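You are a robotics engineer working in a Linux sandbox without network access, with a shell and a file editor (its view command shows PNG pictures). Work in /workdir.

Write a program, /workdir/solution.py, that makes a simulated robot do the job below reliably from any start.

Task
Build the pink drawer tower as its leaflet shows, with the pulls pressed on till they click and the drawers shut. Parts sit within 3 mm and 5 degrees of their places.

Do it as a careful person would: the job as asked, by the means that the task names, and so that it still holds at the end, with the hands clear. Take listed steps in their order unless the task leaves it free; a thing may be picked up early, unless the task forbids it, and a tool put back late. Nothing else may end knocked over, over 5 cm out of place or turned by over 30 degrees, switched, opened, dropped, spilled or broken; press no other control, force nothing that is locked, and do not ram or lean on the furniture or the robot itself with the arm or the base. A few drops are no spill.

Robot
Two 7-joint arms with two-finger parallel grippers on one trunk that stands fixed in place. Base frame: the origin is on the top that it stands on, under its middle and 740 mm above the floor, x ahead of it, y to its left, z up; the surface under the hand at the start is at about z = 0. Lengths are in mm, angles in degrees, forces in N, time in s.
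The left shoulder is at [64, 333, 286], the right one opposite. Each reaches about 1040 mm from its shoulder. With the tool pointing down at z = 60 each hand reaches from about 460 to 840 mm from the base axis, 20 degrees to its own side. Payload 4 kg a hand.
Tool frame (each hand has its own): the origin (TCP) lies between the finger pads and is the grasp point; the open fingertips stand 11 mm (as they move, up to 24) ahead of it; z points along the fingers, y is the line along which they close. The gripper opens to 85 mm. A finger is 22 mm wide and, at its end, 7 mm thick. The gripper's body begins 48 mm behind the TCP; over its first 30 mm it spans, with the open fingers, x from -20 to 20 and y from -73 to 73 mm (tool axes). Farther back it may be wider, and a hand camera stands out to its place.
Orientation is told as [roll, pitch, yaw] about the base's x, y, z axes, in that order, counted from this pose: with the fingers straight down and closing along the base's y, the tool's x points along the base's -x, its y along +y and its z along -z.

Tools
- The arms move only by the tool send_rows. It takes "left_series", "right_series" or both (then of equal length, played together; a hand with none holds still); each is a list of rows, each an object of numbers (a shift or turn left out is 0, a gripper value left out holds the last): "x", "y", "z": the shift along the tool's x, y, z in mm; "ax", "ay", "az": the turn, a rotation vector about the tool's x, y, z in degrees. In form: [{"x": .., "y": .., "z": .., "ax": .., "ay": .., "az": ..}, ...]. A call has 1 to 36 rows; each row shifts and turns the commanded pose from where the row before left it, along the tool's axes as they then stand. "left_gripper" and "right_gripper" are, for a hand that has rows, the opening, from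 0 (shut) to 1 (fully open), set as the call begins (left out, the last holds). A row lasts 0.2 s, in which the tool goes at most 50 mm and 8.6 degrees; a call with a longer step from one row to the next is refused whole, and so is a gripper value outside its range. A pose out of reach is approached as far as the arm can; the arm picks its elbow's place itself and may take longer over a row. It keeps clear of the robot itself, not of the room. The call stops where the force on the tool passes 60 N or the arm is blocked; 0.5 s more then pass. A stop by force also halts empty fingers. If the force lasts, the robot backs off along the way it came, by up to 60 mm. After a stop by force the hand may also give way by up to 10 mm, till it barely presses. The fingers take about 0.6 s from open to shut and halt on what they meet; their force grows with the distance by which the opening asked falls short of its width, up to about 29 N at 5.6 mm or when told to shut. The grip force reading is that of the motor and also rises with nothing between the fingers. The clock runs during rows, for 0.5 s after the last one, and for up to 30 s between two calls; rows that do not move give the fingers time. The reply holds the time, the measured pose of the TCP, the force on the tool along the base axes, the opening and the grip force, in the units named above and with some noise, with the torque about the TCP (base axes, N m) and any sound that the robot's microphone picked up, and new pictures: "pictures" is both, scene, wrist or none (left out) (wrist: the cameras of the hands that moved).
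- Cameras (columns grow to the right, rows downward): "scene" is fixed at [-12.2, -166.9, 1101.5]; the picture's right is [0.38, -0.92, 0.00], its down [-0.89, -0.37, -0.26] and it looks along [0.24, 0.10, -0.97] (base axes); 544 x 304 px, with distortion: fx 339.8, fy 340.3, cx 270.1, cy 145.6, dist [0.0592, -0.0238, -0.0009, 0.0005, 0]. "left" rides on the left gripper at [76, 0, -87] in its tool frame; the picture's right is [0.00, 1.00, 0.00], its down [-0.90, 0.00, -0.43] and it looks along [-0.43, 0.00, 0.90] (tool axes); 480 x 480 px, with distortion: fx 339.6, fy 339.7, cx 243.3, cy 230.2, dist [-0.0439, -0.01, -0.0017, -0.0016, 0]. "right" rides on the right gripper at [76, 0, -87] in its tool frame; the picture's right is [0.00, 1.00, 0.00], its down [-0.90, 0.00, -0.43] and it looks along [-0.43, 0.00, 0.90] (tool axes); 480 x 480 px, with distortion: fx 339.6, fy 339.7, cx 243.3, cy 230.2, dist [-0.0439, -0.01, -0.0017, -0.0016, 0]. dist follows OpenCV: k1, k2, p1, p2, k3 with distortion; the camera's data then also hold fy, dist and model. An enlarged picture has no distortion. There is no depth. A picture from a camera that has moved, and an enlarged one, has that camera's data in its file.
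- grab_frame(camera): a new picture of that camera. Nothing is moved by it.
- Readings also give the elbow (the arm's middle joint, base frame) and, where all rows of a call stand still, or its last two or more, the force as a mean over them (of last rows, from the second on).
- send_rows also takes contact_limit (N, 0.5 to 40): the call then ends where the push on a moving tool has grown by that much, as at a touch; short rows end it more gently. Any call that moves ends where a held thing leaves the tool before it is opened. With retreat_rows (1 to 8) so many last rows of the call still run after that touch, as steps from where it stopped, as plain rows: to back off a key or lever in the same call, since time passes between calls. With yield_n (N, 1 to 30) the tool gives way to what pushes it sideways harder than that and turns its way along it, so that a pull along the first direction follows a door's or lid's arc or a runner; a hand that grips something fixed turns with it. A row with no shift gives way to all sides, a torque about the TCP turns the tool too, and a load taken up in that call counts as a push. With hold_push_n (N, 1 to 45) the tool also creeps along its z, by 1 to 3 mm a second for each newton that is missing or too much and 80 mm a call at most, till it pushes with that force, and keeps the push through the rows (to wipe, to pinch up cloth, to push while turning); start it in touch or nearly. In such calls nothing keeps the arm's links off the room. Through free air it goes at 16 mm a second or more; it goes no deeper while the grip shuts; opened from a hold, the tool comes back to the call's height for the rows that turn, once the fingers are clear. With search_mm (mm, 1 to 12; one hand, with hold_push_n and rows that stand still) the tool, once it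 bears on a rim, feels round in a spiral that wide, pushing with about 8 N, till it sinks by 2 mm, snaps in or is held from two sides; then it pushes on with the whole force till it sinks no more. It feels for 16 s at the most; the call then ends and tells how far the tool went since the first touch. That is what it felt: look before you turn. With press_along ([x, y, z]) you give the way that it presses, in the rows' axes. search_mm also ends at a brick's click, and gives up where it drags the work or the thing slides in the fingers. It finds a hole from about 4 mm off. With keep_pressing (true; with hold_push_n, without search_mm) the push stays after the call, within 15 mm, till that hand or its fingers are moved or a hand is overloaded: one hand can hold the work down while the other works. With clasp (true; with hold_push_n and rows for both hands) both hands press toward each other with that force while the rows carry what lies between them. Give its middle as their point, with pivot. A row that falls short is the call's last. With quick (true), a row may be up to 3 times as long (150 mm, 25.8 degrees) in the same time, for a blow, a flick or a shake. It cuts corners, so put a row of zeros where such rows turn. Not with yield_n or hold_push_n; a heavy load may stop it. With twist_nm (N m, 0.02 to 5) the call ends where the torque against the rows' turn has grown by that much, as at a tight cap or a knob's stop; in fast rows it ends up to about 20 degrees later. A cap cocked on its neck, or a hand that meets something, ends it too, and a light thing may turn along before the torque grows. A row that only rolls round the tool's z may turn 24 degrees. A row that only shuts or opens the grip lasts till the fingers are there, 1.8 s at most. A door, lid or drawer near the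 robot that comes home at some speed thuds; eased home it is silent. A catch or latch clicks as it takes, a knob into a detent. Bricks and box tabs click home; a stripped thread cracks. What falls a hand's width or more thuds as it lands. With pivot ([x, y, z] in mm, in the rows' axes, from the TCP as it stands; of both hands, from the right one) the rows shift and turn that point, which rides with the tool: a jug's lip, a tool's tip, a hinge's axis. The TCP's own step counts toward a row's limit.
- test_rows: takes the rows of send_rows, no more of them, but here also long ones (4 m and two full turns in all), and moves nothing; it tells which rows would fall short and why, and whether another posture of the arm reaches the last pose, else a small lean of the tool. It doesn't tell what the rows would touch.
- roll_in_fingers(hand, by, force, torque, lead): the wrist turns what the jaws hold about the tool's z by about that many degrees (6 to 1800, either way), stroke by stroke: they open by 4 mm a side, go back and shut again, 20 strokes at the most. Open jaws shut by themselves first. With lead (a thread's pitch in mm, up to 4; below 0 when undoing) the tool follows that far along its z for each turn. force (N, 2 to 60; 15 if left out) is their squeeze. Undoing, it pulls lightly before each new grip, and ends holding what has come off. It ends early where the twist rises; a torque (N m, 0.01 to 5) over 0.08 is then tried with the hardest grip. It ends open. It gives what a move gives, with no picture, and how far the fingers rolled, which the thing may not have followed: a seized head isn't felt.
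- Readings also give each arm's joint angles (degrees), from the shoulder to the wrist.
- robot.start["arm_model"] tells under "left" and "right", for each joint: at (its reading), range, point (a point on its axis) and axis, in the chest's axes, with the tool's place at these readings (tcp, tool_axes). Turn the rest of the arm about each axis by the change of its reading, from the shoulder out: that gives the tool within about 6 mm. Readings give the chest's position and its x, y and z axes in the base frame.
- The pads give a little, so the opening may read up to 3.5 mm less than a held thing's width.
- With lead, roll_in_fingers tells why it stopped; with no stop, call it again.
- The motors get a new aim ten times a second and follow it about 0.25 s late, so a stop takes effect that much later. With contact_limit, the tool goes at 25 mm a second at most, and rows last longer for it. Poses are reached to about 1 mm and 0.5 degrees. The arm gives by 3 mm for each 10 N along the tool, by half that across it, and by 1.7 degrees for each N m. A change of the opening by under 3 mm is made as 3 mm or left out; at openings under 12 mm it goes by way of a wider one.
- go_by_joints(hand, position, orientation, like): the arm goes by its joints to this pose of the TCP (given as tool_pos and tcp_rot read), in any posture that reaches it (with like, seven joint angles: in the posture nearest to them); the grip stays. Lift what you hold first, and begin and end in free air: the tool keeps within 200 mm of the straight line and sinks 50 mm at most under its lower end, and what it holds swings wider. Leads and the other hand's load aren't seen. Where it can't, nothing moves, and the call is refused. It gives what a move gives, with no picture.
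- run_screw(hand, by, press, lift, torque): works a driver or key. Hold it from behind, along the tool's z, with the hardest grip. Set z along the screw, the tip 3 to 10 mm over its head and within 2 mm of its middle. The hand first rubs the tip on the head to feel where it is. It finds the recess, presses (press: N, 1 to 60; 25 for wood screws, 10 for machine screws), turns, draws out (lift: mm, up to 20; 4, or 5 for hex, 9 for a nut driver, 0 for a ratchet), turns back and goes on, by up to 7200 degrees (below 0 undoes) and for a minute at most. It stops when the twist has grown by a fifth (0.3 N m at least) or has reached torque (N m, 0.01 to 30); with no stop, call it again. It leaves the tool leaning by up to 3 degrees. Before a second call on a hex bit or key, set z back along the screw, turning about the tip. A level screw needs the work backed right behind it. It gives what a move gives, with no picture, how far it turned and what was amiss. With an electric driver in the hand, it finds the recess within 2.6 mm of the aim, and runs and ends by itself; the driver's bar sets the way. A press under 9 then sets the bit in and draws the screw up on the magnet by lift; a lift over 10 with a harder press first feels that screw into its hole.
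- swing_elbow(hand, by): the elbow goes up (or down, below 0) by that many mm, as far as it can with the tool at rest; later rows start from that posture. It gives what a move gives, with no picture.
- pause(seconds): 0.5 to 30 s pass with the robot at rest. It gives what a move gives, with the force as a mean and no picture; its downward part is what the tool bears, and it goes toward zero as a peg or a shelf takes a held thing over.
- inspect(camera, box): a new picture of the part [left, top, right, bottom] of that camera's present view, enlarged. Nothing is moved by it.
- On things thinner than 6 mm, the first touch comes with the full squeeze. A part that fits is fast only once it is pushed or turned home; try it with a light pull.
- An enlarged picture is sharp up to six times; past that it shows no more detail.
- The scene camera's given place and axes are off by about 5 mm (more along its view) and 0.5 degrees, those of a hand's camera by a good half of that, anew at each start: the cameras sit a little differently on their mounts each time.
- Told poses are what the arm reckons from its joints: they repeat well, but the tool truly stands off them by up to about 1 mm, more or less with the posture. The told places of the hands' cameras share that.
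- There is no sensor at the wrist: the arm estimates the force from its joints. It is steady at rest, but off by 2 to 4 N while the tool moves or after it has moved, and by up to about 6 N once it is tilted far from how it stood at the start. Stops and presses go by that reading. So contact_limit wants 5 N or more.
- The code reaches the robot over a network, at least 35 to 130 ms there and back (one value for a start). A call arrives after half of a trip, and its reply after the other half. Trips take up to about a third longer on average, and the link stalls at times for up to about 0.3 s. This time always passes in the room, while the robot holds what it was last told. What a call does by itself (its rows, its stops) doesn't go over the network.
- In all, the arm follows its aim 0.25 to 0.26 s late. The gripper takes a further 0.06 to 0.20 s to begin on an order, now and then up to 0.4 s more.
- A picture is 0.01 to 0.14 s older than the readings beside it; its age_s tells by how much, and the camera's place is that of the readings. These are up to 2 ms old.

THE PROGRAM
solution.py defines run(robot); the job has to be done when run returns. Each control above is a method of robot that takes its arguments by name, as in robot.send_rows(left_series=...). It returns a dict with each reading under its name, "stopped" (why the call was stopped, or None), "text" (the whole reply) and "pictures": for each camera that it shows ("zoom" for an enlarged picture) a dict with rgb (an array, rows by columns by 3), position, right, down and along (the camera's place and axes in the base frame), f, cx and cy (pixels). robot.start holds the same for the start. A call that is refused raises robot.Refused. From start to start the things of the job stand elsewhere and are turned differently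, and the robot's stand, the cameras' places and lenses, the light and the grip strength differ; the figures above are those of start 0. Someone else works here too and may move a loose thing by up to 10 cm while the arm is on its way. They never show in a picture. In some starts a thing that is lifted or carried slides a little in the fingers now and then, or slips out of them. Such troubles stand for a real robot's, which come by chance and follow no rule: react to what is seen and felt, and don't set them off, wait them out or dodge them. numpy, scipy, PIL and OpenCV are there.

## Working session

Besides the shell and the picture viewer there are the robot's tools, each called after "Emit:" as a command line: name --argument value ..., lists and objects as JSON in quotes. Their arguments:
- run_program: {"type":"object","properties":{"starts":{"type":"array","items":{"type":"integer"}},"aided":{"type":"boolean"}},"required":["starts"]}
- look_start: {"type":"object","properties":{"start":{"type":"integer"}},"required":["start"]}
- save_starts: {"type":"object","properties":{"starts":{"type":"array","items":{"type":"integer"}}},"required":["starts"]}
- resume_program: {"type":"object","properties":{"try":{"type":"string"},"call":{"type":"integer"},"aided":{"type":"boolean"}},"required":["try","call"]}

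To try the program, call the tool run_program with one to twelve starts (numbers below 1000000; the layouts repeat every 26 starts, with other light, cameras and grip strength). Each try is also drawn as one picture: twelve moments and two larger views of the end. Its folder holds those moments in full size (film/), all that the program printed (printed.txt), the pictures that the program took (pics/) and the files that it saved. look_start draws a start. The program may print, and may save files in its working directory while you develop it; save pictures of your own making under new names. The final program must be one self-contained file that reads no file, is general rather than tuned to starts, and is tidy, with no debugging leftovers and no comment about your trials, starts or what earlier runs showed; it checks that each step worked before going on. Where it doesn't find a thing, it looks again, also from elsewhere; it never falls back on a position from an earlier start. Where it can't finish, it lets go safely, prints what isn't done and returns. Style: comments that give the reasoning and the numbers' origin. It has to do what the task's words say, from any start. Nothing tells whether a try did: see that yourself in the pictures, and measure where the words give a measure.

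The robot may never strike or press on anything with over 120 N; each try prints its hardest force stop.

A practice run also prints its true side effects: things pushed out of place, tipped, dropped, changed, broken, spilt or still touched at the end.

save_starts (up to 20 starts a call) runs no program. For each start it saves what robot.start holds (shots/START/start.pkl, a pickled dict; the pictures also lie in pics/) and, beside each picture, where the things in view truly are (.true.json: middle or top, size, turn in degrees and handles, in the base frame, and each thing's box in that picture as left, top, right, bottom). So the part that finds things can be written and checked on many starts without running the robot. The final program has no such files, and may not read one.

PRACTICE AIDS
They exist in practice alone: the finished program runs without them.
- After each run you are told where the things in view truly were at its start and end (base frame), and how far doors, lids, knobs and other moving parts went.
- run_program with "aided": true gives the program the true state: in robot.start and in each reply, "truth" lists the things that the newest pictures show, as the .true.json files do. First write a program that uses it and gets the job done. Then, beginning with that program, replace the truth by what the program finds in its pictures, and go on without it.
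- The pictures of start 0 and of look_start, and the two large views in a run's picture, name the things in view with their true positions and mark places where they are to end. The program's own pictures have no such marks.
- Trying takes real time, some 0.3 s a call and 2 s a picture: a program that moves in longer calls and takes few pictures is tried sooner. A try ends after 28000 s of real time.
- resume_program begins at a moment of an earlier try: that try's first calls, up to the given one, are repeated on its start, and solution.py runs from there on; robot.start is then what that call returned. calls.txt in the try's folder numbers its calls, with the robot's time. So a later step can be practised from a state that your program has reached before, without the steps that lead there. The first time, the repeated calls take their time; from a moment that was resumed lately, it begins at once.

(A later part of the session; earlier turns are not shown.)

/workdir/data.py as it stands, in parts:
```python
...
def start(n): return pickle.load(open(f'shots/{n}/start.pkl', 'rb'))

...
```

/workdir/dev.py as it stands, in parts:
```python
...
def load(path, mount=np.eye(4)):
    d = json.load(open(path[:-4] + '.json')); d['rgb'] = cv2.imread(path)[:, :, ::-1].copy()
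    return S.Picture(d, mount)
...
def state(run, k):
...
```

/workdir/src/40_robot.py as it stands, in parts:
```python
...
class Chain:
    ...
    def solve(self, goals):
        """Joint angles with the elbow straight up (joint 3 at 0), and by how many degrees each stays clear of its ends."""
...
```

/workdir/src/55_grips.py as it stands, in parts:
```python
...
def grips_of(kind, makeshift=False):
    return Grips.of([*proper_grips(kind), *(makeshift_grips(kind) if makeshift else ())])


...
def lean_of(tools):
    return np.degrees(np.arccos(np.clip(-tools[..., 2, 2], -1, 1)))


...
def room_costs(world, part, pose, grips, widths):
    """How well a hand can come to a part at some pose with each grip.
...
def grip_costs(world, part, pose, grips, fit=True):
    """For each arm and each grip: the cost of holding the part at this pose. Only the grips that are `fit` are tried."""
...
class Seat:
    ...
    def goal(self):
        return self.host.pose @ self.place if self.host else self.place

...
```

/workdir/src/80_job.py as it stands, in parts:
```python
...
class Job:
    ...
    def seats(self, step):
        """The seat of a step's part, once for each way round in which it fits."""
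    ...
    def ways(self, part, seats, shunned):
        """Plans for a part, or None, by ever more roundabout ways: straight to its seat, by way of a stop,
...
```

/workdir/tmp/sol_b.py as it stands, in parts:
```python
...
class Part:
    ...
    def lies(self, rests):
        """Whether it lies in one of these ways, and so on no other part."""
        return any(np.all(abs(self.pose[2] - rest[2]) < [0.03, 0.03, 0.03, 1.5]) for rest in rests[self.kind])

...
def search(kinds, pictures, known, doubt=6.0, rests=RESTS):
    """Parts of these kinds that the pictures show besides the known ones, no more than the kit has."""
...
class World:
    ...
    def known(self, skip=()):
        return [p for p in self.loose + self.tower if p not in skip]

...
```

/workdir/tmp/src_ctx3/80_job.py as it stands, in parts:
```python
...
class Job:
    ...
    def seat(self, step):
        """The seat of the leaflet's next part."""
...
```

```bash
cd /workdir && cat src/40_robot.py; cat t47.py; cat dev.py | head -80
```

```text
# ------------------------------------------------------------------ the robot's own shape


def tool_at(heading, pitch):
    """The tool pointing down, its camera on the side away from `heading`; a pitch leans the camera towards the vertical."""
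    return turn(Z, heading) @ turn(Y, pitch) @ DOWN


def tip_ahead(opening):
    """How far the fingertips stand ahead of the TCP (found by touching the table)."""
    return float(np.interp(opening, [0, 12, 25, 38, 51, 68, 85], [24.2, 24.5, 24.0, 23.0, 20.8, 16.9, 11.0]))


def finger_boxes(opening, steps=((37, 50, 16), (50, 65, 20), (65, 80, 20), (80, 110, 20)), palm=48):
    """Pads, finger backs, their linkage and the palm, in the tool frame. The linkage comes in `steps`:
    from and to how far behind the fingertips, and half its thickness. The palm begins `palm` mm behind the TCP."""
    tip, half = tip_ahead(opening), opening / 2
    knuckle, crank = half + 32, 63 + 0.14 * opening
    boxes = []
    for k in (-1, 1):
        boxes += [[[-11, k * half, tip - 38], [11, k * (half + 7.5), tip]],
                  [[-8, k * (half + 7.5), tip - 38], [8, k * (half + 14), tip - 6]]]
        for z0, z1, wide in steps:
            outer = np.interp(z1, [45, 90], [knuckle, crank])
            inner = np.interp(z1, [42, 85], [half, min(half, 6)])
            boxes.append([[-wide, k * inner, tip - z1], [wide, k * outer, tip - z0]])
    boxes.append([[-20, -40, -78], [20, 40, -palm]])
    return np.sort(np.array(boxes, float), axis=1)


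def finger_blinds(opening):
    """What of the gripper hides things from its own camera, which sees past the slim outer links and the round palm."""
    return finger_boxes(opening, ((38, 43, 8), (43, 49, 13), (49, 56, 13), (56, 64, 13), (64, 74, 14), (74, 110, 16)), 57)


# The gripper's round body, the hand camera on its bracket, the wrist and the sensor housing on it.
WRIST_BOXES = np.array([[[-38, -27, -150], [38, 27, -78]], [[-27, -38, -150], [27, 38, -78]],
                        [[30, -17, -130], [98, 17, -78]], [[-46, -46, -350], [46, 46, -150]],
                        [[40, -48, -172], [80, 48, -130]]], float)

FOOT_BOXES = column(47, 350, 8)  # an arm's round foot, up to the top of its shoulder

# The mast between the arms: its foot, its clamp and its pole, which leans backwards.
MAST_BOXES = np.array([[[-52, -52, 0], [52, 52, 70]], [[-125, -26, 70], [84, 26, 115]],
                       [[-90, -22, 115], [22, 22, 330]], [[-200, -22, 330], [-40, 22, 700]]], float)


class Chain:
    """One arm's joints, to know beforehand what it reaches and where its links go."""

    def __init__(self, model, chest):
        self.at, self.range = np.array(model['at']), np.array(model['range'])
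        self.points, self.axes = apply(chest, model['point']), unit(np.array(model['axis']) @ chest[:3, :3].T)
        home = shift(*model['tcp'])
        home[:3, :3] = np.array(model['tool_axes']).T
        self.home = tidy(chest @ home)
        self.handed = np.sign(self.axes[6] @ self.home[:3, 2])  # the arms' joints count opposite ways
        self.shoulder = np.r_[self.points[0, :2], self.points[1, 2]]

    def forward(self, q):
        """For rows of joint angles: the joints' points and axes, and the tool's pose."""
        R, t = np.tile(np.eye(3), (len(q), 1, 1)), np.zeros((len(q), 3))
        points, axes = [], []
        for point, axis, angle in zip(self.points, self.axes, (q - self.at).T):
            points.append(R @ point + t)
            axes.append(R @ axis)
            R = R @ Rotation.from_rotvec(angle[:, None] * axis, degrees=True).as_matrix()
            t = points[-1] - R @ point
        tool = np.tile(np.eye(4), (len(q), 1, 1))
        tool[:, :3, :3], tool[:, :3, 3] = R @ self.home[:3, :3], R @ self.home[:3, 3] + t
        return np.stack(points, 1), np.stack(axes, 1), tool

    def solve(self, goals):
        """Joint angles with the elbow straight up (joint 3 at 0), and by how many degrees each stays clear of its ends."""
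        goals = np.asarray(goals)
        wrist = goals[:, :3, 3] - 310 * goals[:, :3, 2] - self.shoulder
        q = np.tile([0.0, 30, 0, 90, 0, 60, 0], (len(goals), 1))
        q[:, 0] = np.degrees(np.arctan2(wrist[:, 1], wrist[:, 0])) * np.sign(self.axes[0, 2])
        free = [0, 1, 3, 4, 5]
        for _ in range(24):
            points, axes, tool = self.forward(q)
            ahead = tool[:, None, :3, 2]
            miss = np.c_[goals[:, :3, 3] - tool[:, :3, 3], 300 * (goals[:, :3, 2] - tool[:, :3, 2])]
            J = np.concatenate([np.cross(axes, tool[:, None, :3, 3] - points), 300 * np.cross(axes, ahead)], -1)[:, free]
            step = np.degrees(np.linalg.solve(J @ J.transpose(0, 2, 1) + 50 * np.eye(5), J @ miss[..., None])[..., 0])
            q[:, free] += step * np.minimum(1, 20 / np.maximum(abs(step).max(1, keepdims=True), 1e-9))
            if abs(step).max() < 0.05:
                break
        roll = np.arctan2(dot(np.cross(tool[:, :3, 0], goals[:, :3, 0]), axes[:, 6]), dot(tool[:, :3, 0], goals[:, :3, 0]))
        q[:, 6] = np.degrees(roll)
        return q, np.where(norm(miss) < 3, self.slack(q), -norm(miss))

    def track(self, q, poses):
        """The joint angles at each of the poses, from each row of q on. Rows move the joints as little as can be,
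        so the elbow drifts aside as the hand turns."""
        q, out = np.array(q, float, ndmin=2), []
        for pose in poses:
            for _ in range(2):
                points, axes, tool = self.forward(q)
                twist = Rotation.from_matrix(pose[:3, :3] @ tool[:, :3, :3].transpose(0, 2, 1)).as_rotvec()
                miss = np.c_[pose[:3, 3] - tool[:, :3, 3], twist]
                J = np.concatenate([np.cross(axes, tool[:, None, :3, 3] - points), axes], -1).transpose(0, 2, 1)
                q = q + np.degrees(np.linalg.pinv(J) @ miss[..., None])[..., 0]
            out.append(q)
        return np.stack(out, 1)

    def postures(self, pose):
        """Joint angles for one pose with the elbow straight up, and ever farther to either side."""
        out = [self.solve([pose])[0][0]]
        for side in (-1, 1):
            q = out[0]
            for _ in range(3):
                points, axes, tool = (a[0] for a in self.forward(q[None]))
                J = np.c_[np.cross(axes, tool[:3, 3] - points), axes].T
                idle = np.linalg.svd(J)[2][-1]
                q = self.track(q + 16 * side * idle * np.sign(idle[2]), [pose])[0, 0]
                out.append(q)
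        return np.array(out)[[0, 1, 4, 2, 5, 3, 6]]

    def slack(self, q):
        """By how many degrees the joints stay clear of their ends."""
        slack = np.minimum(q - self.range[:, 0], self.range[:, 1] - q)
        slack[:, 3] = np.minimum(slack[:, 3], (q[:, 3] - 12) / 2)  # a stretched elbow has no reach to spare
        slack[:, 5] = np.minimum(slack[:, 5], q[:, 5] - 5)  # and a straight wrist can't turn every way
        return slack.min(1)

    def spine(self, q):
        """Points along the middle of the arm from its foot to its fingers; all of it lies within 55 mm of them."""
        points, _, tool = self.forward(np.atleast_2d(q))
        hand = [tool[:, :3, :3] @ point + tool[:, :3, 3] for point in ([50, 0, -120], [0, 0, -20])]
        ends = [points[:, 0] * [1, 1, 0]] + [points[:, k] for k in (1, 3, 5, 6)] + hand
        return np.concatenate([np.linspace(a, b, 8, axis=1) for a, b in zip(ends, ends[1:])], 1)

    def polar(self, pose):
        """Bearing from the shoulder, distance from it and height."""
        x, y = pose[:2, 3] - self.shoulder[:2]
        return np.array([np.degrees(np.arctan2(y, x)), np.hypot(x, y), pose[2, 3]])

    def at_polar(self, pose, bearing, radius, z):
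        pose = pose.copy()
        pose[:3, 3] = apply(flat(*self.shoulder[:2], z, bearing), [radius, 0, 0])
        return pose

    def swing(self, a, b, roll):
        """Poses from a to b round the shoulder; the hand turns the way that the last joint, now at `roll`, allows."""
        q = self.solve([a, b])[0]
        q[0, 6] = roll + wrap(q[0, 6] - roll)
        start, end = self.polar(a), self.polar(b)
        way = np.hypot(np.radians(end[0] - start[0]) * max(start[1], end[1]), norm(end[1:] - start[1:]))
        turns = abs(q[1] - q[0])
        steps = int(max(way / 30, turns.max() / 8, (turns @ [1, 0, 0, 0, 1, 0, 1] + norm(rotvec(inv(a) @ b))) / 16)) + 1
        shares = np.arange(1, steps) / steps
        tools = self.forward(q[0] + shares[:, None] * (q[1] - q[0]))[2] if steps > 1 else []
        return [self.at_polar(tool, *(start + s * (end - start))) for tool, s in zip(tools, shares)] + [b]


# ------------------------------------------------------------------ moving


class Setback(Exception):
    """A step didn't work out, but may at another try."""


class NoWay(Setback):
    """An arm can't get somewhere; nothing has been touched."""


class Impasse(Exception):
    """The job can't be finished."""


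def between(a, b, mm, degrees):
    """Poses on the straight way from a to b (b included), with steps no longer than given."""
    rv = rotvec(inv(a) @ b)
    n = int(max(1, np.ceil(norm(b[:3, 3] - a[:3, 3]) / mm), np.ceil(norm(rv) / degrees)))
    return [shift(*(b[:3, 3] - a[:3, 3]) * k / n) @ a @ turn(rv * k / n) for k in range(1, n + 1)]


class Arm:
    """One arm: its readings, and the pose last commanded, on which rows build."""

    def __init__(self, rig, name):
        self.rig, self.name = rig, name
        start = rig.robot.start
        chest = shift(*start['chest position'])
        chest[:3, :3] = np.array(start['chest axes']).T
        self.chain = Chain(start['arm_model'][name], chest)
        self.aim, self.mount = self.pose, np.eye(4)
        self.held, self.grasp, self.width = None, None, None  # the part in the hand, its pose there and its width
        self.sample = Picture(start['pictures'][name])
        self.told_camera = inv(self.pose) @ self.sample.told

    def reading(self, key):
        return np.array(self.rig.reply[f'{self.name}_{key}'], float)

    @property
    def pose(self):
        T = shift(*self.reading('tool_pos'))
        T[:3, :3] = Rotation.from_euler('xyz', self.reading('tcp_rot'), degrees=True).as_matrix()
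        return T @ DOWN

    @property
    def opening(self):
        return float(self.reading('gripper_width'))

    @property
    def joints(self):
        return self.reading('joint angles')

    @property
    def arrived(self):
        miss = six_of(inv(self.pose) @ self.aim)
        return norm(miss[:3]) < 6.5 and norm(miss[3:]) < 3

    @property
    def camera(self):
        """The camera's pose in the tool frame."""
        return self.told_camera @ self.mount

    @property
    def points(self):
        """Points on the hand and on what it holds, in the tool frame; an empty hand gets room to open and shut."""
        if self.held:
            return np.vstack([finger_points(self.width), WRIST_POINTS, apply(self.grasp, self.held.shape.edges[::2, :3])])
        return np.vstack([finger_points(14), finger_points(50), finger_points(85), WRIST_POINTS])

    @property
    def air(self):
        """How far to keep over things on the way; a load may have slid down in the fingers."""
        return 28.0 if self.held else 15.0

    def blinds(self, pose, load=True):
        """What of the hand and its load may stand in a camera's view."""
        fingers = [(pose, finger_blinds(self.width if self.held else self.opening))]
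        return fingers + [(pose @ self.grasp, self.held.shape.boxes)] if self.held and load else fingers

    def send(self, poses, opening=None, **options):
        """Plays the poses as rows. Returns why the arm stopped, or None."""
        if opening is not None:
            options[f'{self.name}_gripper'] = float(np.clip(opening / 85, 0, 1))
        poses = [p for a, b in zip([self.aim] + poses, poses) for p in between(a, b, 48, 8.4)]
        for first in range(0, len(poses), 36):
            rows = []
            for pose in poses[first:first + 36]:
                step = np.round(six_of(inv(self.aim) @ pose), 3)
                rows.append(dict(zip(('x', 'y', 'z', 'ax', 'ay', 'az'), map(float, step))))
                self.aim = tidy(self.aim @ nudge(step))
            stopped = self.rig.call('send_rows', **{f'{self.name}_series': rows}, **options)
            if stopped or 'hold_push_n' in options:
                self.aim = self.pose
            if stopped:
                return stopped
        return None

    def line(self, goal, mm=25.0, **options):
        return self.send(between(self.aim, goal, mm, 7.0), **options)

    def slide(self, by, mm=25.0, **options):
        return self.line(shift(*by) @ self.aim, mm, **options)

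    def settle(self, goal, mm=0.35, degrees=0.3):
        """The joints have play, so the aim is shifted till the reading meets the goal.
        Returns whether the hand is free; if it stays farther behind than the play allows, it rests on something."""
        limit = min((self.pose - self.aim)[2, 3] + 2.2, 4.0)
        for _ in range(4):
            miss = six_of(inv(self.pose) @ goal)
            if (self.pose - self.aim)[2, 3] > limit:
                return False
            if norm(miss[:3]) < mm and norm(miss[3:]) < degrees:
                break
            self.send([self.aim @ nudge(0.8 * miss)] * 2)
        return True

    def fingers(self, opening):
        """The fingers need 0.6 s and may start 0.6 s late; the call itself adds 0.5 s."""
        return self.send([self.aim] * 4, opening)

    def let_go(self):
        part, self.held = self.held, None
        part.pose = self.pose @ self.grasp
        return part

    def snap(self, box=None):
        """A picture of the whole view, or an enlarged one of a box in it."""
        robot = self.rig.robot
        if box is None:
            data = robot.grab_frame(camera=self.name)['pictures'][self.name]
        else:
            data = robot.inspect(camera=self.name, box=[int(v) for v in box])['pictures']['zoom']
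        picture = Picture(data, self.mount, self.blinds(self.pose) + [(np.eye(4), self.rig.trunk)])
        picture.arm = self
        return picture

    def foresee(self, pose):
        """What the camera would have in view with the tool at this pose."""
        picture = copy.copy(self.sample)
        picture.told, picture.mount = pose @ self.told_camera, self.mount
        picture.blinds = self.blinds(pose)
        return picture


class Rig:
    """The robot with its last readings."""

    def __init__(self, robot):
        self.robot, self.reply, self.heard = robot, robot.start, ''
        self.arms = [Arm(self, 'left'), Arm(self, 'right')]
        self.trunk = np.vstack([FOOT_BOXES + arm.chain.shoulder * [1, 1, 0] for arm in self.arms] + [MAST_BOXES])

    def call(self, name, **arguments):
        self.reply = getattr(self.robot, name)(**arguments)
        self.heard += str(self.reply.get('heard') or '')
        log_call(self, name, arguments)  # dev
        for arm in self.arms:
            if arm.held and (arm.opening < 0.3 * arm.width or 'left the tool' in str(self.reply['stopped'])):
                arm.aim = arm.pose
                part = arm.let_go()
                part.lost = True
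                raise Setback(f'the {part.kind} slipped out of the fingers')
        return self.reply['stopped']

    @property
    def free_arms(self):
        return [arm for arm in self.arms if not arm.held]

    def other(self, arm):
        return self.arms[arm is self.arms[0]]
import sys, time, mont
from dev import *
S.log = S.log_fit = lambda *a: None
run = '033_start174'
job = state(run, 16); w = job.world
part = [p for p in w.loose if p.kind == 'pull'][0]
rest = S.lying('pull', S.turn(S.X, 180))
part.pose = np.array([[0.86, -0.51, 0, 112.33], [-0.51, -0.86, 0, 357.15], [0, 0, -1, 10.5], [0, 0, 0, 1]]); part.pose = S.settled(part)
job.watch.study = lambda *a: True
t = time.time()
for plan in job.ways(part, job.seats(15), []):
    if plan:
        tool = part.pose @ plan.grip
        print(plan.arm.name, plan.width, round(plan.cost, 2), S.lean_of(tool), tool[:3].T, plan.seat.goal[2], time.time() - t, flush=True)
    else: print(None, time.time() - t)
import json, glob, cv2, numpy as np, os
import solution as S
def load(path, mount=np.eye(4)):
    d = json.load(open(path[:-4] + '.json')); d['rgb'] = cv2.imread(path)[:, :, ::-1].copy()
    return S.Picture(d, mount)
def overlay(pic, members, pose, others=(), k=2, img=None):
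    im = cv2.resize(pic.rgb[:, :, ::-1], None, fx=k, fy=k, interpolation=cv2.INTER_CUBIC) if img is None else img
    o = S.Outline(members, pose, pic, others)
    if len(o.uv):
        off, tr, _ = S.pull_of_edges(o, 1.0)
        for uv, t in zip(o.uv, tr):
            cv2.circle(im, tuple(np.round(((uv + .5) * k - .5)*8).astype(int)), 8, (0, 255, 0) if t > 0.35 else (255, 80, 0), -1, cv2.LINE_AA, 3)
    return im
def one(kind): return [(S.SHAPES[kind], np.eye(4))]
def state(run, k):
    import pickle, zlib
    d = glob.glob(f'runs/{run}*')[0]; st = pickle.load(open(f'{d}/ck{k:02d}.pkl', 'rb'))
    class R: pass
    r = R(); r.start = pickle.loads(zlib.decompress(open(d + '/start.z', 'rb').read())); r.Refused = KeyError
    job = S.Job(r); w = job.world
    w.parts = [S.Part(*p) for p in st['parts']]; w.tower = [w.parts[i] for i in st['tower']]; w.relief.heights = st['heights']
    for a, (m, aim, _) in zip(job.rig.arms, st['arms']): a.mount, a.aim, a.told_camera = m, aim, r.start['told'][a.name]
    S.restore_seats(job, st)
    return job
def shot(job, run, name, side=1, opening=20):
    arm = job.rig.arms[side]; p = load(glob.glob(f'runs/{run}*/pics/{name}*.png')[0], arm.mount)
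    p.blinds = [(p.told @ S.inv(arm.told_camera), S.finger_boxes(opening))]; return p
np.set_printoptions(suppress=True, linewidth=200, precision=2)
class Rec: pass
def fits(run, names=None):
    """The Fit inputs that a run logged."""
    import pickle
    d = glob.glob(f'runs/{run}*')[0]
    metas = [(f[:-5] + '.png', json.load(open(f))) for f in sorted(glob.glob(d + '/pics/*.json')) if 'true' not in f]
    key = np.array([m['position'] + m['along'] + [m['f']] for _, m in metas])
    out, fh = [], open(d + '/fits.pkl', 'rb')
    while True:
        try: n, name, members, prior, pics, spread, others, axes, spans, pose = pickle.load(fh)
        except EOFError: break
        if names and not name.startswith(names): continue
        r = Rec(); r.n, r.name, r.kinds, r.prior, r.spread, r.others, r.axes, r.spans, r.pose, r.run = n, name, members, prior, spread, others, axes, spans, pose, run
        r.pics = []
        for told, f, mount, blinds, arm in pics:
            k = np.argmin(np.minimum(*(abs(key - np.r_[told[:3, 3], told[:3, 2], s * f[0]]) @ [1, 1, 1, 100, 100, 100, 1] for s in (1, 2))))
            r.pics.append((metas[k][0], mount, blinds)); r.arm = arm
        out.append(r)
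    return out
def pictures(r):
    out = []
    for f, mount, blinds in r.pics:
        p = load(f, mount); p.blinds = []
        for pose, boxes in blinds:
            if len(boxes) == 13 and hasattr(S, 'finger_blinds'): boxes = S.finger_blinds(2 * boxes[6, 0, 1])
            p.blinds.append((pose, boxes))
        out.append(p)
    return out
def members(r): return [(S.SHAPES[k], T) for k, T in r.kinds]
def draw(fit, k=1.5):
    ims = []
    for o, targets, w in fit.pairs:
        im = cv2.resize(o.picture.rgb[:, :, ::-1], None, fx=k, fy=k, interpolation=cv2.INTER_CUBIC)
        for uv, t in zip(o.uv, w / o.firmness):
            cv2.circle(im, tuple(np.round(((uv + .5) * k - .5) * 8).astype(int)), 7, (0, 255, 0) if t > 0.3 else (255, 80, 0), -1, cv2.LINE_AA, 3)
        ims.append(im)
    return ims
def set_arm(job, side, pos, rot, q, w):
    a = job.rig.arms[side]; job.rig.reply = dict(job.rig.reply)
    job.rig.reply.update({f'{a.name}_tool_pos': pos, f'{a.name}_tcp_rot': rot, f'{a.name}_joint angles': q, f'{a.name}_gripper_width': w}); a.aim = a.pose
    return a
```

```bash
cd /workdir && ls runs/039_start202* | head -40; grep -n "fell short\|nowhere" runs/039_start202*/log.txt | head; cat lg
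```

```text
calls.txt
ck01.pkl
ck02.pkl
ck03.pkl
ck04.pkl
ck05.pkl
ck06.pkl
ck07.pkl
ck08.pkl
ck09.pkl
ck10.pkl
ck11.pkl
ck12.pkl
ck13.pkl
ck14.pkl
ck15.pkl
ck16.pkl
f001_see_base0.jpg
f001_see_base1.jpg
f002_see_pull0.jpg
f002_see_pull1.jpg
f003_see_pull0.jpg
f003_see_pull1.jpg
f004_see_pull0.jpg
f004_see_pull1.jpg
f005_see_wall0.jpg
f006_hand_wall0.jpg
f007_tower0.jpg
f008_hand_wall0.jpg
f009_tower0.jpg
f010_check_wall0.jpg
f011_see_wall0.jpg
f012_hand_wall0.jpg
f013_tower0.jpg
f014_hand_wall0.jpg
f015_tower0.jpg
f016_check_wall0.jpg
f017_see_drawer0.jpg
f018_hand_drawer0.jpg
f019_tower0.jpg
843:[1041  1213] SETBACK the other arm has nowhere to go
860:[1077  1264] SETBACK the left arm fell short
868:[1093  1282] SETBACK the other arm has nowhere to go
885:[1136  1333] SETBACK the left arm fell short
895:[1167  1364] SETBACK the left arm fell short
901:[1192  1380] SETBACK the other arm has nowhere to go
918:[1230  1434] SETBACK the left arm fell short
935:[1264  1477] SETBACK the left arm fell short
944:[1282  1501] SETBACK the left arm fell short
950:[1297  1515] SETBACK the other arm has nowhere to go
#!/bin/bash
# lg run [from_checkpoint [to_checkpoint]] : log without calls ; lg -c ... with calls
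c=0; if [ "$1" = -c ]; then c=1; shift; fi
f=$(ls -d /workdir/runs/$1* | head -1)/log.txt
awk -v a="${2:-0}" -v b="${3:-99}" -v c=$c '/=== checkpoint/{for(i=1;i<=NF;i++) if($i=="checkpoint") k=$(i+1)} (k+0>=a && k+0<=b) { if (c || $0 !~ /    \. /  || $0 ~ /STOP/) print }' $f | sed -e 's/  */ /g' -e 's/np.float64//g' | cut -c1-${W:-200}
```

```bash
cd /workdir && sed -n 826,896p runs/039_start202*/log.txt | sed -e 's/  */ /g' | cut -c1-230
```

```text
[1011 1184] . send_ l 4 {'left_gripper': 0.16} [245.4, -53.1, 131.3] [0.3, 1.0, -82.1] lag [ 0.1 -0.4 -0.4] F [1.6, 0.2, -0.1] w 14.1 q [85, 30, 30, 106, -18, 50, -145] 
[1012 1185] . send_ l 2 [244.7, -52.9, 164.8] [0.4, 0.8, -82.1] lag [-0.4 -0.1 -0.2] F [1.3, -0.2, -0.4] w 14.1 q [86, 27, 31, 103, -16, 55, -147] 
[1012 1185] lookout [ 44. -29. 25.] 0.41
[1013 1187] . send_ l 3 [289.0, -82.6, 188.8] [0.3, 0.9, -82.0] lag [-0.4 -0.5 -1.2] F [0.7, -0.4, 0.9] w 14.1 q [81, 31, 31, 92, -16, 63, -144] 
[1015 1187] fit f120 tower match 0.63 seen 476 doubt [0.07 0.16 0.23 0.21 0.19 0.1 ]
[1015 1187] tower moved [ 0.15 0.51 -0.01 -0.05 -0.02 0.05]
[1016 1187] fit f121 check_drawer match 0.70 seen 589 doubt [0.21 0.13 0.24 0.48 0.44 0.14]
[1016 1187] CHECK drawer [-0.39 0.03 -0.22 -0.61 -0.68 0.07]
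[1016 1187] === checkpoint 16 at call 589
[1031 1187] PLAN pull [ 142. -423. 7.] left width 26.0 cost 4.54 leans 15 15 STOP at [464. 96. 8. 0. 47. 174.]
[1031 1187] lookout [52. 59. 70.] 2.11
[1035 1203] . send_ r 11 [250.0, -553.0, 418.8] [0.0, 0.3, 40.3] lag [ 3.5 -0.8 -1.2] F [0.1, -0.6, -1.3] w 22.4 q [-4, -5, 41, 90, 4, 94, -94] 
[1037 1209] . send_ l 24 [231.2, -302.5, 170.5] [8.2, 7.3, 98.6] lag [ 1. -1.2 -1.6] F [1.7, 0.2, 2.1] w 14.1 q [63, 51, -18, 55, 6, 69, 6] 
[1037 1210] . go_by l 0 [230.4, -301.3, 171.8] [8.2, 7.8, 98.7] lag [ 0.2 0. -0.3] F [0.4, 0.2, 0.2] w 14.1 q [70, 49, -1, 57, -9, 68, 14] 
[1038 1213] . send_ l 11 [197.5, -359.7, 97.5] [0.3, 14.6, 48.5] lag [0.1 0.3 0.3] F [2.4, -0.4, -0.1] w 14.1 q [68, 60, -13, 49, -1, 64, 58] 
[1041 1213] fit f122 see_pull match 0.72 seen 108 doubt [0.14 0.14 0.54 0.2 0.2 0.85]
[1041 1213] merits [51, -13, -9, -13, 0, -14, -7, -12] moved [-0.5 -0.2 0.2 -0. 0.1 0.2]
[1041 1213] SETBACK the other arm has nowhere to go
[1053 1213] PLAN pull [ 141. -423. 7.] left width 26.0 cost 4.65 leans 15 15 STOP at [464. 96. 8. 0. 47. 174.]
[1053 1213] lookout [59. 6. 70.] 3.21
[1057 1229] . send_ l 27 [171.5, -244.2, 96.4] [8.9, -11.3, -169.7] lag [-0.3 0.1 -0.9] F [2.1, 0.9, 0.5] w 14.1 q [84, 45, 21, 84, -36, 51, -59] 
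[1057 1231] . go_by l 0 [172.1, -244.1, 97.4] [9.0, -11.6, -170.0] lag [0.3 0.2 0.1] F [0.9, -0.1, -0.9] w 14.1 q [72, 44, 0, 84, -18, 46, -72] 
[1059 1234] . send_ l 14 [203.4, -413.0, 96.9] [0.0, -14.5, -131.5] lag [-0.1 -0.6 -0.3] F [1.2, 0.3, 1.0] w 14.1 q [76, 71, 13, 23, -25, 79, -118] 
[1061 1234] fit f123 see_pull match 0.45 seen 116 doubt [0.51 0.34 0.56 0.2 0.2 1.36]
[1061 1234] merits [23, -7, -13, -8, -2, -9, -8, -10] moved [ 0.5 0.1 -0.1 -0. -0.3 -0.6]
[1064 1242] . send_ l 21 [196.5, -386.7, 96.9] [23.3, 14.8, 97.6] lag [0.2 0.3 0.2] F [2.3, 1.0, 0.4] w 14.1 q [63, 65, -16, 44, -13, 64, 21] 
[1064 1243] . go_by l 0 [196.3, -386.9, 96.9] [23.4, 14.7, 97.7] lag [-0. 0.1 0.2] F [1.3, 0.2, -0.4] w 14.1 q [68, 64, -1, 44, -28, 66, 27] 
[1065 1246] . send_ l 12 [193.5, -377.0, 59.1] [-0.2, 32.1, 39.9] lag [ 0.2 -0.7 -0.4] F [0.5, -0.7, 0.1] w 14.1 q [60, 65, -16, 54, -20, 54, 85] 
[1066 1247] . send_ l 1 [193.0, -376.9, 59.2] [-0.2, 32.0, 39.8] lag [-0.3 -0.6 -0.3] F [0.7, -0.3, -0.2] w 14.1 q [60, 65, -16, 54, -20, 54, 85] 
[1072 1247] fit f124 see_pull match 0.79 seen 206 doubt [0.33 0.27 1.12 1.25 1.35 0.93]
[1072 1247] merits [112, -10, 10, -14, 20, -11, 0, -9] moved [ 0.1 -0.6 -1. -2.3 0.2 -0. ]
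[1075 1259] . send_ l 36 [118.6, -110.0, 215.2] [13.2, -13.3, 174.6] lag [-0.3 0.2 -1.3] F [1.6, -0.2, 0.0] w 14.1 q [75, 19, 6, 105, -25, 52, -51] 
[1076 1262] . send_ l 24 [126.9, -261.9, 189.2] [0.1, -14.3, -131.6] lag [-17.5 157.1 67. ] F [0.4, -0.4, 1.0] w 14.1 q [87, 39, 17, 76, -26, 61, -111] 
[1077 1264] . send_ l 4 [126.8, -261.7, 189.7] [0.1, -14.3, -131.6] lag [-17.6 157.3 67.5] F [0.3, 0.1, 1.4] w 14.1 q [87, 38, 17, 76, -26, 61, -111] 
[1077 1264] SETBACK the left arm fell short
[1085 1264] PLAN pull [ 141. -423. 7.] left width 26.0 cost 6.03 leans 15 15 STOP at [464. 96. 8. 0. 47. 174.]
[1085 1264] lookout [52. 59. 70.] 2.11
[1089 1277] . send_ l 29 [156.7, -190.4, 108.6] [5.6, 13.5, 71.8] lag [-0.9 0.2 -0.2] F [-0.5, -0.1, 0.7] w 14.1 q [57, 40, -23, 95, 4, 39, 32] 
[1089 1279] . go_by l 0 [157.7, -190.6, 109.3] [6.0, 13.3, 72.0] lag [ 0.1 -0. 0.5] F [0.4, 0.2, -1.1] w 14.1 q [71, 37, -2, 95, -17, 42, 49] 
[1090 1282] . send_ l 12 [195.2, -359.7, 97.2] [-0.3, 14.5, 48.4] lag [-1.4 0. -0. ] F [0.3, 0.6, 2.2] w 14.1 q [72, 59, -5, 50, -9, 63, 61] 
[1093 1282] fit f125 see_pull match 0.71 seen 108 doubt [0.14 0.14 0.54 0.2 0.2 0.85]
[1093 1282] merits [50, -14, -7, -13, -4, -17, -4, -13] moved [ 0.1 0. -0. -0. 0. 0. ]
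[1093 1282] SETBACK the other arm has nowhere to go
[1106 1282] PLAN pull [ 141. -423. 7.] left width 26.0 cost 6.15 leans 15 15 STOP at [464. 96. 8. 0. 47. 174.]
[1106 1282] lookout [59. 7. 70.] 3.21
[1110 1296] . send_ l 22 [169.9, -234.5, 97.4] [14.1, -4.7, 157.6] lag [0. 0.2 0.2] F [0.5, 0.9, 0.3] w 14.1 q [84, 44, 21, 87, -37, 50, -24] 
[1110 1298] . go_by l 0 [170.0, -234.4, 97.3] [13.7, -4.8, 157.6] lag [0.1 0.3 0.1] F [0.7, -0.5, 0.3] w 14.1 q [67, 44, -9, 86, -8, 44, -46] 
[1111 1303] . send_ l 18 [204.0, -412.4, 97.2] [0.1, -14.8, -131.5] lag [0.4 0.1 0. ] F [0.5, -0.9, -0.2] w 14.1 q [76, 71, 12, 25, -24, 78, -118] 
[1115 1303] fit f126 see_pull match 0.48 seen 116 doubt [0.5 0.34 0.56 0.2 0.2 1.31]
[1115 1303] merits [27, -6, -12, -8, -1, -8, -6, -4] moved [ 0.2 -0.3 0.3 -0. -0.6 -1. ]
[1117 1310] . send_ l 21 [197.2, -387.6, 97.8] [23.2, 14.8, 97.6] lag [ 0.7 -0.4 1.1] F [1.1, -0.1, 0.3] w 14.1 q [63, 65, -17, 44, -12, 64, 21] 
[1118 1311] . go_by l 0 [196.1, -387.0, 96.8] [23.2, 14.8, 97.5] lag [-0.4 0.2 0.1] F [1.3, -0.9, 1.5] w 14.1 q [68, 64, -1, 45, -28, 66, 27] 
[1119 1314] . send_ l 12 [193.5, -376.4, 59.1] [0.0, 32.1, 40.0] lag [ 0. 0.1 -0.3] F [2.5, 1.2, 0.5] w 14.1 q [60, 65, -16, 54, -20, 54, 85] 
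[1120 1315] . send_ l 1 [193.6, -376.4, 59.2] [0.0, 32.0, 40.1] lag [ 0.1 0.1 -0.2] F [2.7, 1.2, 0.0] w 14.1 q [60, 65, -16, 54, -20, 54, 85] 
[1131 1315] fit f127 see_pull match 0.85 seen 208 doubt [0.33 0.27 1.09 1.2 1.29 0.89]
[1131 1315] merits [125, -7, 13, -11, 25, -4, 10, 47] moved [ 0.4 -0.2 -0.8 -2.3 0.2 -0. ]
[1135 1328] . send_ l 36 [119.5, -110.6, 216.9] [13.1, -13.7, 174.8] lag [ 0.3 -0.2 0.4] F [1.3, 0.5, 0.7] w 14.1 q [74, 19, 5, 104, -25, 53, -51] 
[1136 1332] . send_ l 24 [127.5, -262.2, 189.8] [0.3, -14.6, -131.4] lag [-17.4 157. 67.6] F [1.0, 0.1, 2.9] w 14.1 q [87, 38, 17, 77, -26, 60, -111] 
[1136 1333] . send_ l 4 [127.4, -262.1, 190.2] [0.3, -14.6, -131.4] lag [-17.5 157.1 68. ] F [1.2, 0.1, 3.0] w 14.1 q [87, 38, 17, 77, -26, 60, -111] 
[1136 1333] SETBACK the left arm fell short
[1154 1333] PLAN pull [ 142. -423. 7.] left width 26.0 cost 7.16 leans 45 45 STOP at [464. 96. 8. 0. 47. 174.]
[1155 1333] lookout [ 79. -31. 70.] 2.45
[1159 1349] . send_ l 26 [156.0, -216.6, 134.8] [32.2, 5.1, 120.8] lag [ 0.1 -0.5 1.3] F [1.0, -0.2, 2.3] w 14.1 q [51, 41, -20, 93, -28, 42, 16] 
[1160 1351] . go_by l 0 [155.5, -216.0, 133.5] [32.0, 5.4, 120.9] lag [-0.4 0.1 0. ] F [0.6, 0.5, -0.8] w 14.1 q [69, 39, 10, 95, -51, 52, 33] 
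[1161 1356] . send_ l 21 [229.2, -445.7, 96.0] [0.1, 44.6, 48.7] lag [ 0.8 -0.3 0.3] F [2.7, -0.8, 0.8] w 14.1 q [62, 70, -4, 41, -45, 59, 90] 
[1164 1356] fit f128 see_pull match 0.64 seen 115 doubt [0.3 0.14 0.55 0.2 0.2 0.89]
[1164 1356] merits [45, -11, -11, -13, -10, -8, -16, -11] moved [ 0.2 0.8 -0.4 -0. -0. -0.1]
[1166 1362] . send_ l 23 [136.0, -292.9, 203.2] [0.1, 44.7, 48.7] lag [-14. 120.8 82.5] F [1.3, 0.4, 1.0] w 14.1 q [58, 39, -10, 89, -52, 45, 102] 
[1167 1364] . send_ l 4 [136.0, -292.9, 203.2] [0.0, 44.8, 48.7] lag [-14. 120.8 82.5] F [1.0, 0.1, 1.1] w 14.1 q [58, 39, -11, 89, -52, 45, 102] 
[1167 1364] SETBACK the left arm fell short
[1182 1364] PLAN pull [ 142. -422. 7.] left width 26.0 cost 7.53 leans 15 15 STOP at [464. 96. 8. 0. 47. 174.]
```

```bash
cd /workdir && cat > t51.py <<'EOF'
import sys, time, mont
from dev import *
S.log = S.log_fit = lambda *a: None
run = '039_start202'
job = state(run, 16); w = job.world
part = [p for p in w.loose if p.kind == 'pull'][0]
print(part.pose, part.lies(S.RESTS))
for p in w.known(): print(p.kind, np.round(p.middle))
job.watch.study = lambda *a: True
t = time.time()
for plan in job.ways(part, job.seats(15), []):
    if plan:
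        tool = part.pose @ plan.grip
        print(plan.arm.name, plan.width, round(plan.cost, 2), S.lean_of(tool), tool[:3].T.ravel(), plan.seat.goal[:3,3], time.time() - t, flush=True)
    else: print(None, time.time() - t)
g = S.grips_of('pull')
c = S.grip_costs(w, part, part.pose, g) + g.costs
print(np.isfinite(c).sum(1), c.min(1))
some = np.flatnonzero(S.lean_of(part.pose @ g.poses) < 61)
room = S.room_costs(w, part, part.pose, g.poses[some], g.widths[some]); ok = some[np.isfinite(room)]
tools = part.pose @ g.poses[ok]
q, sl = job.rig.arms[1].chain.solve(tools)
print(len(ok), np.sort(sl)[::-1][:10], q[np.argsort(sl)[::-1][:10]], S.lean_of(tools)[np.argsort(sl)[::-1][:10]])
print(job.rig.arms[1].chain.range)
EOF
python3 t51.py
```

```text
[[   0.75    0.57   -0.34  144.72]
 [  -0.66    0.64   -0.38 -419.37]
 [   0.      0.51    0.86    8.08]
 [   0.      0.      0.      1.  ]] True
top [476. -50.   8.]
divider [ 560. -349.   17.]
cup [ 334. -402.   24.]
pull [ 142. -423.    7.]
rack [296. 275.   8.]
rack [282. 238.   7.]
rack [252. 164.   7.]
rack [267. 202.   8.]
rack [223.  91.   8.]
rack [237. 128.   8.]
board [ 513. -371.    6.]
base [296. -46.   9.]
wall [302. -90.  33.]
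wall [290.  -1.  34.]
drawer [303. -45.  24.]
pull [362. -37.  24.]
divider [298. -46.  26.]
shelf [296. -46.  52.]
wall [302. -91.  75.]
wall [290.  -1.  76.]
drawer [302. -46.  66.]
pull [361. -38.  66.]
divider [297. -46.  68.]
shelf [296. -46.  94.]
wall [302. -91. 117.]
wall [290.  -2. 118.]
drawer [303. -46. 108.]
None 1.4321587085723877
left 26.0 4.54 14.600000000000069 [  -0.64   -0.72    0.25   -0.75    0.66    0.     -0.17   -0.19   -0.97  144.99 -419.06   27.21] [464.    96.     8.08] 9.464848518371582
left 26.0 4.47 14.600000000000069 [  -0.64   -0.72    0.25   -0.75    0.66    0.     -0.17   -0.19   -0.97  145.13 -418.91   27.99] [ 400.   -184.      8.08] 17.58924102783203
left 26.0 4.54 14.600000000000069 [  -0.64   -0.72    0.25   -0.75    0.66    0.     -0.17   -0.19   -0.97  144.99 -419.06   27.21] [464.    96.     8.08] 41.30448603630066
left 26.0 4.47 14.600000000000069 [  -0.64   -0.72    0.25   -0.75    0.66    0.     -0.17   -0.19   -0.97  145.13 -418.91   27.99] [ 400.   -184.      8.08] 61.539875745773315
left 26.0 4.49 14.600000000000069 [  -0.64   -0.72    0.25   -0.75    0.66    0.     -0.17   -0.19   -0.97  144.99 -419.06   27.21] [428.   212.     8.08] 82.61491584777832
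left 26.0 10.95 20.000000000000103 [  -0.66   -0.66    0.34   -0.71    0.71    0.     -0.24   -0.24   -0.94  145.6  -418.7    27.05] [460.97  92.59   8.08] 84.16203546524048
left 26.0 10.94 20.000000000000103 [  -0.66   -0.66    0.34   -0.71    0.71    0.     -0.24   -0.24   -0.94  145.6  -418.7    27.05] [ 396.97 -187.41    8.08] 85.70592761039734
left 26.0 10.96 20.000000000000103 [  -0.66   -0.66    0.34   -0.71    0.71    0.     -0.24   -0.24   -0.94  145.6  -418.7    27.05] [424.97 208.59   8.08] 87.21038675308228
[1507    1] [0.51 4.61]
2977 [6.65 5.46 5.45 5.42 5.42 5.39 5.26 5.25 5.22 5.22] [[ 21.44  54.04   0.   138.35  32.82  41.33  -8.48]
 [ 21.03  55.9    0.   138.67  34.72  39.58 169.54]
 [ 20.93  55.61   0.   138.91  34.81  39.64 169.55]
 [ 20.83  55.3    0.   139.15  34.89  39.71 169.58]
 [ 21.15  56.15   0.   138.4   34.57  39.57 169.58]
 [ 20.73  54.99   0.   139.38  34.96  39.78 169.61]
 [ 21.1   55.77   0.   138.59  34.51  39.74 169.74]
 [ 20.99  55.48   0.   138.83  34.6   39.8  169.75]
 [ 20.89  55.17   0.   139.07  34.67  39.87 169.78]
 [ 21.21  56.03   0.   138.33  34.36  39.73 169.78]] [52.1 52.1 52.1 52.1 52.1 52.1 52.1 52.1 52.1 52.1]
[[-175.  175.]
 [-126.  126.]
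 [-175.  175.]
 [   2.  145.]
 [-175.  175.]
 [-117.  117.]
 [-175.  175.]]
```

```bash
cd /workdir; grep -n "pull" runs/039_start202*/log.txt | grep -v "fit f" | head -20 | cut -c1-200; ls runs/039_start202*/ | grep -v "^f[0-9]\|^ck"; ls shots | head -40
```

```text
38:[ 184   153] found Counter({'wall': 6, 'drawer': 3, 'divider': 3, 'pull': 3, 'shelf': 2, 'top': 1, 'base': 1, 'cup': 1})
52:[ 233   244] found Counter({'wall': 6, 'drawer': 3, 'divider': 3, 'pull': 3, 'shelf': 2, 'top': 1, 'base': 1, 'cup': 1})
69:[ 249   244]   part pull [ 145.  -417.2    8.1] -40.5 30.4 0.68
71:[ 249   244]   part pull [ 386.7 -331.1    8.1] -30.9 30.4 0.62
72:[ 249   244]   part pull [ 598.4 -367.2    8.1] -70.0 30.4 0.6
285:[ 476   535] PLAN pull [ 593. -368.    8.] right width 26.0 cost 2.18 leans 22 7 
349:[ 542   624]     CHECK pull [ 0.5  -0.35 -0.75  0.01  0.01  0.68]
576:[ 767   880] PLAN pull [ 384. -336.    7.] right width 26.0 cost 1.95 leans 15 15 
617:[ 810   930]     CHECK pull [-0.02 -0.08  0.04  0.02 -0.13 -0.35]
835:[1031  1187] PLAN pull [ 142. -423.    7.] left width 26.0 cost 4.54 leans 15 15 STOP at [464.  96.   8.   0.  47. 174.]
844:[1053  1213] PLAN pull [ 141. -423.    7.] left width 26.0 cost 4.65 leans 15 15 STOP at [464.  96.   8.   0.  47. 174.]
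861:[1085  1264] PLAN pull [ 141. -423.    7.] left width 26.0 cost 6.03 leans 15 15 STOP at [464.  96.   8.   0.  47. 174.]
869:[1106  1282] PLAN pull [ 141. -423.    7.] left width 26.0 cost 6.15 leans 15 15 STOP at [464.  96.   8.   0.  47. 174.]
886:[1154  1333] PLAN pull [ 142. -423.    7.] left width 26.0 cost 7.16 leans 45 45 STOP at [464.  96.   8.   0.  47. 174.]
896:[1182  1364] PLAN pull [ 142. -422.    7.] left width 26.0 cost 7.53 leans 15 15 STOP at [464.  96.   8.   0.  47. 174.]
902:[1203  1380] PLAN pull [ 141. -423.    7.] left width 26.0 cost 7.65 leans 15 15 STOP at [464.  96.   8.   0.  47. 174.]
919:[1242  1434] PLAN pull [ 141. -423.    7.] left width 26.0 cost 7.99 leans 45 45 STOP at [464.  96.   8.  30.   0.   0.]
936:[1272  1477] PLAN pull [ 142. -423.    7.] left width 26.0 cost 8.66 leans 45 45 STOP at [464.  96.   8.   0.  47. 174.]
945:[1290  1501] PLAN pull [ 142. -423.    7.] left width 26.0 cost 9.04 leans 15 15 STOP at [464.  96.   8.   0.  47. 174.]
951:[1304  1515] PLAN pull [ 141. -423.    7.] left width 26.0 cost 9.15 leans 15 15 STOP at [464.  96.   8.   0.  47. 174.]
calls.txt
film
film.png
fits.pkl
log.txt
pics
printed.txt
solution.py
start.z
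terrain.png
0
1
10
11
12
13
14
15
16
17
18
19
2
20
21
22
23
24
25
3
4
5
6
7
8
9
```

```bash
cd /workdir && python3 - <<'EOF'
import json,glob,pickle,zlib,numpy as np
for s in range(26):
    fs=glob.glob(f'shots/{s}/pics/*scene*.true.json')
    if not fs: continue
    d=json.load(open(fs[0]))
    st=pickle.load(open(f'shots/{s}/start.pkl','rb'))
    items=d if isinstance(d,list) else d.get('things',d)
    if s==0: print(items[0] if isinstance(items,list) else list(items.items())[:1])
EOF
for r in runs/*start20 runs/*start20_* runs/*start46* runs/*start72* runs/*start150* runs/*start176*; do [ -f $r/log.txt ] && { echo $r; grep "part pull" $r/log.txt | head -3; }; done 2>/dev/null
echo; for r in runs/03[2-9]*; do grep "  part " $r/log.txt | head -30 | python3 -c "
import sys,re,numpy as np
best=None
for l in sys.stdin:
    m=re.search(r'part (\w+) \[([^\]]*)\]',l)
    p=np.array(m.group(2).split(),float)
    d=min(np.hypot(p[0]-64,p[1]-s*333) for s in (1,-1))
    if m.group(1) not in ('rack','board') and (best is None or d<best[0]): best=(round(d),m.group(1),p[:2])
print('$r'[5:],best)"; done
```

```text
{'name': 'tower base', 'centre': [326.0, -59.0, 9.0], 'size': [102.0, 112.0, 18.0], 'yaw': -95.0, 'tilt': 0, 'foot_top_z': [0.0, 18.0], 'box': [259, 108, 301, 149]}
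runs/028_start150
runs/029_start176
[ 336   265]   part pull [ 145.4 -417.8    8.1] -39.3 30.4 0.63
[ 336   265]   part pull [ 388.3 -331.7    8.1] -31.1 30.4 0.69
[ 336   265]   part pull [ 598.6 -367.6    8.1] -69.8 30.4 0.62

032_start156 (158, 'drawer', array([ 217., -292.]))
032_start160 (147, 'wall', array([191.3, 259.5]))
032_start161 (129, 'cup', array([ 172.2, -402.6]))
032_start163 (146, 'wall', array([195.9, 269.9]))
032_start164 (133, 'drawer', array([  88.4, -201.9]))
032_start167 (166, 'drawer', array([ 153.9, -193.4]))
033_start168 (154, 'drawer', array([ 216.7, -315.9]))
033_start169 (152, 'drawer', array([ 163.6, -217.9]))
033_start170 (165, 'drawer', array([ 227.4, -309. ]))
033_start172 (132, 'pull', array([ 177.1, -400.1]))
033_start174 (151, 'wall', array([210.6, 370.6]))
033_start175 (174, 'wall', array([200.7, 225.4]))
034_start174 None
035_start172 None
036_start177 (157, 'cup', array([ 202.4, -408.1]))
036_start179 (136, 'drawer', array([ 195.2, -296.6]))
036_start182 (159, 'drawer', array([ 217.3, -291.1]))
036_start183 (170, 'drawer', array([ 230.3, -295.6]))
036_start184 (117, 'cup', array([ 178.4, -310.2]))
036_start185 (127, 'drawer', array([ 190.3, -323. ]))
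037_start183 (170, 'drawer', array([ 229.8, -294.7]))
037_start186 (148, 'wall', array([193. , 261.4]))
037_start187 (128, 'cup', array([ 171.2, -403.4]))
037_start188 (83, 'pull', array([ 147. , -332.6]))
037_start189 (146, 'wall', array([194.9, 268.8]))
037_start190 (132, 'drawer', array([  86.5, -203.4]))
038_start191 (163, 'pull', array([ 209.7, -407. ]))
038_start192 (146, 'drawer', array([ 201.2, -284.4]))
038_start193 (167, 'drawer', array([ 155.4, -193.1]))
038_start194 (151, 'drawer', array([ 214.4, -316.7]))
038_start195 (153, 'drawer', array([ 163.9, -217.5]))
038_start196 (165, 'drawer', array([ 227.3, -307.2]))
039_start197 (186, 'wall', array([249.6, 336.2]))
039_start198 (131, 'pull', array([ 175.7, -401.1]))
039_start199 (177, 'drawer', array([ 162. , -185.5]))
039_start200 (150, 'wall', array([209. , 371.2]))
039_start201 (174, 'wall', array([200.8, 225.5]))
039_start202 (117, 'pull', array([ 145. , -417.2]))
```

```bash
cd /workdir && for r in 029_start176 037_start188 039_start198 033_start172; do echo $r; grep "PLAN pull\|SETBACK" runs/$r/log.txt | cut -c1-160; done; python3 - <<'EOF'
from dev import *
for r in ('029_start176','037_start188','039_start202','039_start198'):
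    try:
        job=state(r,3); print(r,[a.chain.shoulder for a in job.rig.arms])
    except Exception as e: print(r,e)
EOF
```

```text
029_start176
[ 522   520] PLAN pull [ 594. -368.    8.] right width 26.0 cost 2.38 leans 18 15 
[ 780   835] PLAN pull [ 385. -336.    7.] right width 26.0 cost 2.01 leans 15 15 
[ 907   996] SETBACK the left arm fell short
[1102  1195] PLAN pull [ 143. -423.    7.] left width 26.0 cost 10.5 leans 52 52 STOP at [468.  96.   8.   0.  47. 174.]
[1118  1231] SETBACK the left arm fell short
[1127  1233] PLAN pull [ 144. -422.    7.] left width 26.0 cost 8.19 leans 37 37 STOP at [468.  96.   8.  30.   0.   0.]
[1168  1305] SETBACK the left arm fell short
[1198  1345] PLAN pull [ 409. -181.    7.] right width 26.0 cost 2.36 leans 8 23 
037_start188
[ 432   484] PLAN pull [ 316. -306.    7.] right width 26.0 cost 1.85 leans 23 8 
[ 674   803] PLAN pull [ 580. -349.    7.] right width 26.0 cost 1.57 leans 23 8 
[ 915  1107] PLAN pull [ 149. -338.    7.] left width 26.0 cost 12.28 leans 25 25 STOP at [444.  66.   8.  27.  17.  64.]
[ 960  1176] PLAN pull [441.  65.   7.] right width 26.0 cost 2.72 leans 0 30 
039_start198
[ 346   366] SETBACK the wall slipped out of the fingers
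[ 488   528] PLAN pull [ 565. -430.    7.] right width 26.0 cost 1.75 leans 15 15 
[ 542   603] SETBACK the divider slipped out of the fingers
[ 821   897] PLAN pull [ 626. -291.    7.] right width 26.0 cost 5.1 leans 15 15 STOP at [460.  84.   8.  30.   0.   0.]
[ 860   968] PLAN pull [460.  79.   7.] right width 26.0 cost 1.75 leans 15 15 
[1132  1281] PLAN pull [ 179. -401.    7.] right width 26.0 cost 6.08 leans 30 30 STOP at [460.  84.   8.  30.   0.   0.]
[1169  1343] PLAN pull [460.  79.   7.] right width 26.0 cost 1.74 leans 15 15 
033_start172
[ 368   457] PLAN pull [ 566. -429.    7.] right width 26.0 cost 1.68 leans 15 15 
[ 600   754] PLAN pull [ 628. -288.    7.] right width 26.0 cost 5.14 leans 15 15 STOP at [460.  84.   8.   0.  47. 174.]
[ 656   860] PLAN pull [460.  87.   7.] right width 26.0 cost 1.7 leans 15 15 
[ 826  1052] SETBACK the right arm fell short
[ 959  1191] PLAN pull [ 181. -400.    7.] right width 26.0 cost 5.96 leans 30 30 STOP at [ 460.   84.    8.   18.  -32. -117.]
[1009  1268] PLAN pull [456.  87.   7.] right width 26.0 cost 1.74 leans 15 15 
[1077  1334] SETBACK the divider slipped out of the fingers
[1112  1370] SETBACK the divider lies otherwise than planned for
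[1146  1421] SETBACK the divider lies otherwise than planned for
[1154  1436] SETBACK the divider lies otherwise than planned for
[1169  1469] SETBACK the fingers missed the divider or have it askew
[1192  1501] SETBACK the divider lies otherwise than planned for
[1202  1519] SETBACK the divider lies otherwise than planned for
[1210  1533] SETBACK the divider lies otherwise than planned for
[1222  1559] SETBACK the fingers missed the divider or have it askew
[1237  1584] SETBACK the divider lies otherwise than planned for
[1255  1617] SETBACK the divider slipped out of the fingers
[1297  1679] SETBACK the fingers missed the divider or have it askew
[1322  1714] SETBACK a divider is not where it was
[1365  1779] SETBACK the divider slipped out of the fingers
029_start176 [array([ 60.13, 329.88, 285.8 ]), array([  59.87, -330.12,  285.8 ])]
037_start188 [array([ 60.33, 329.88, 285.8 ]), array([  60.07, -330.12,  285.8 ])]
039_start202 [array([ 60.33, 329.98, 285.6 ]), array([  60.07, -330.02,  285.6 ])]
039_start198 [array([ 60.1, 330. , 285.8]), array([  60.1, -330. ,  285.8])]
```

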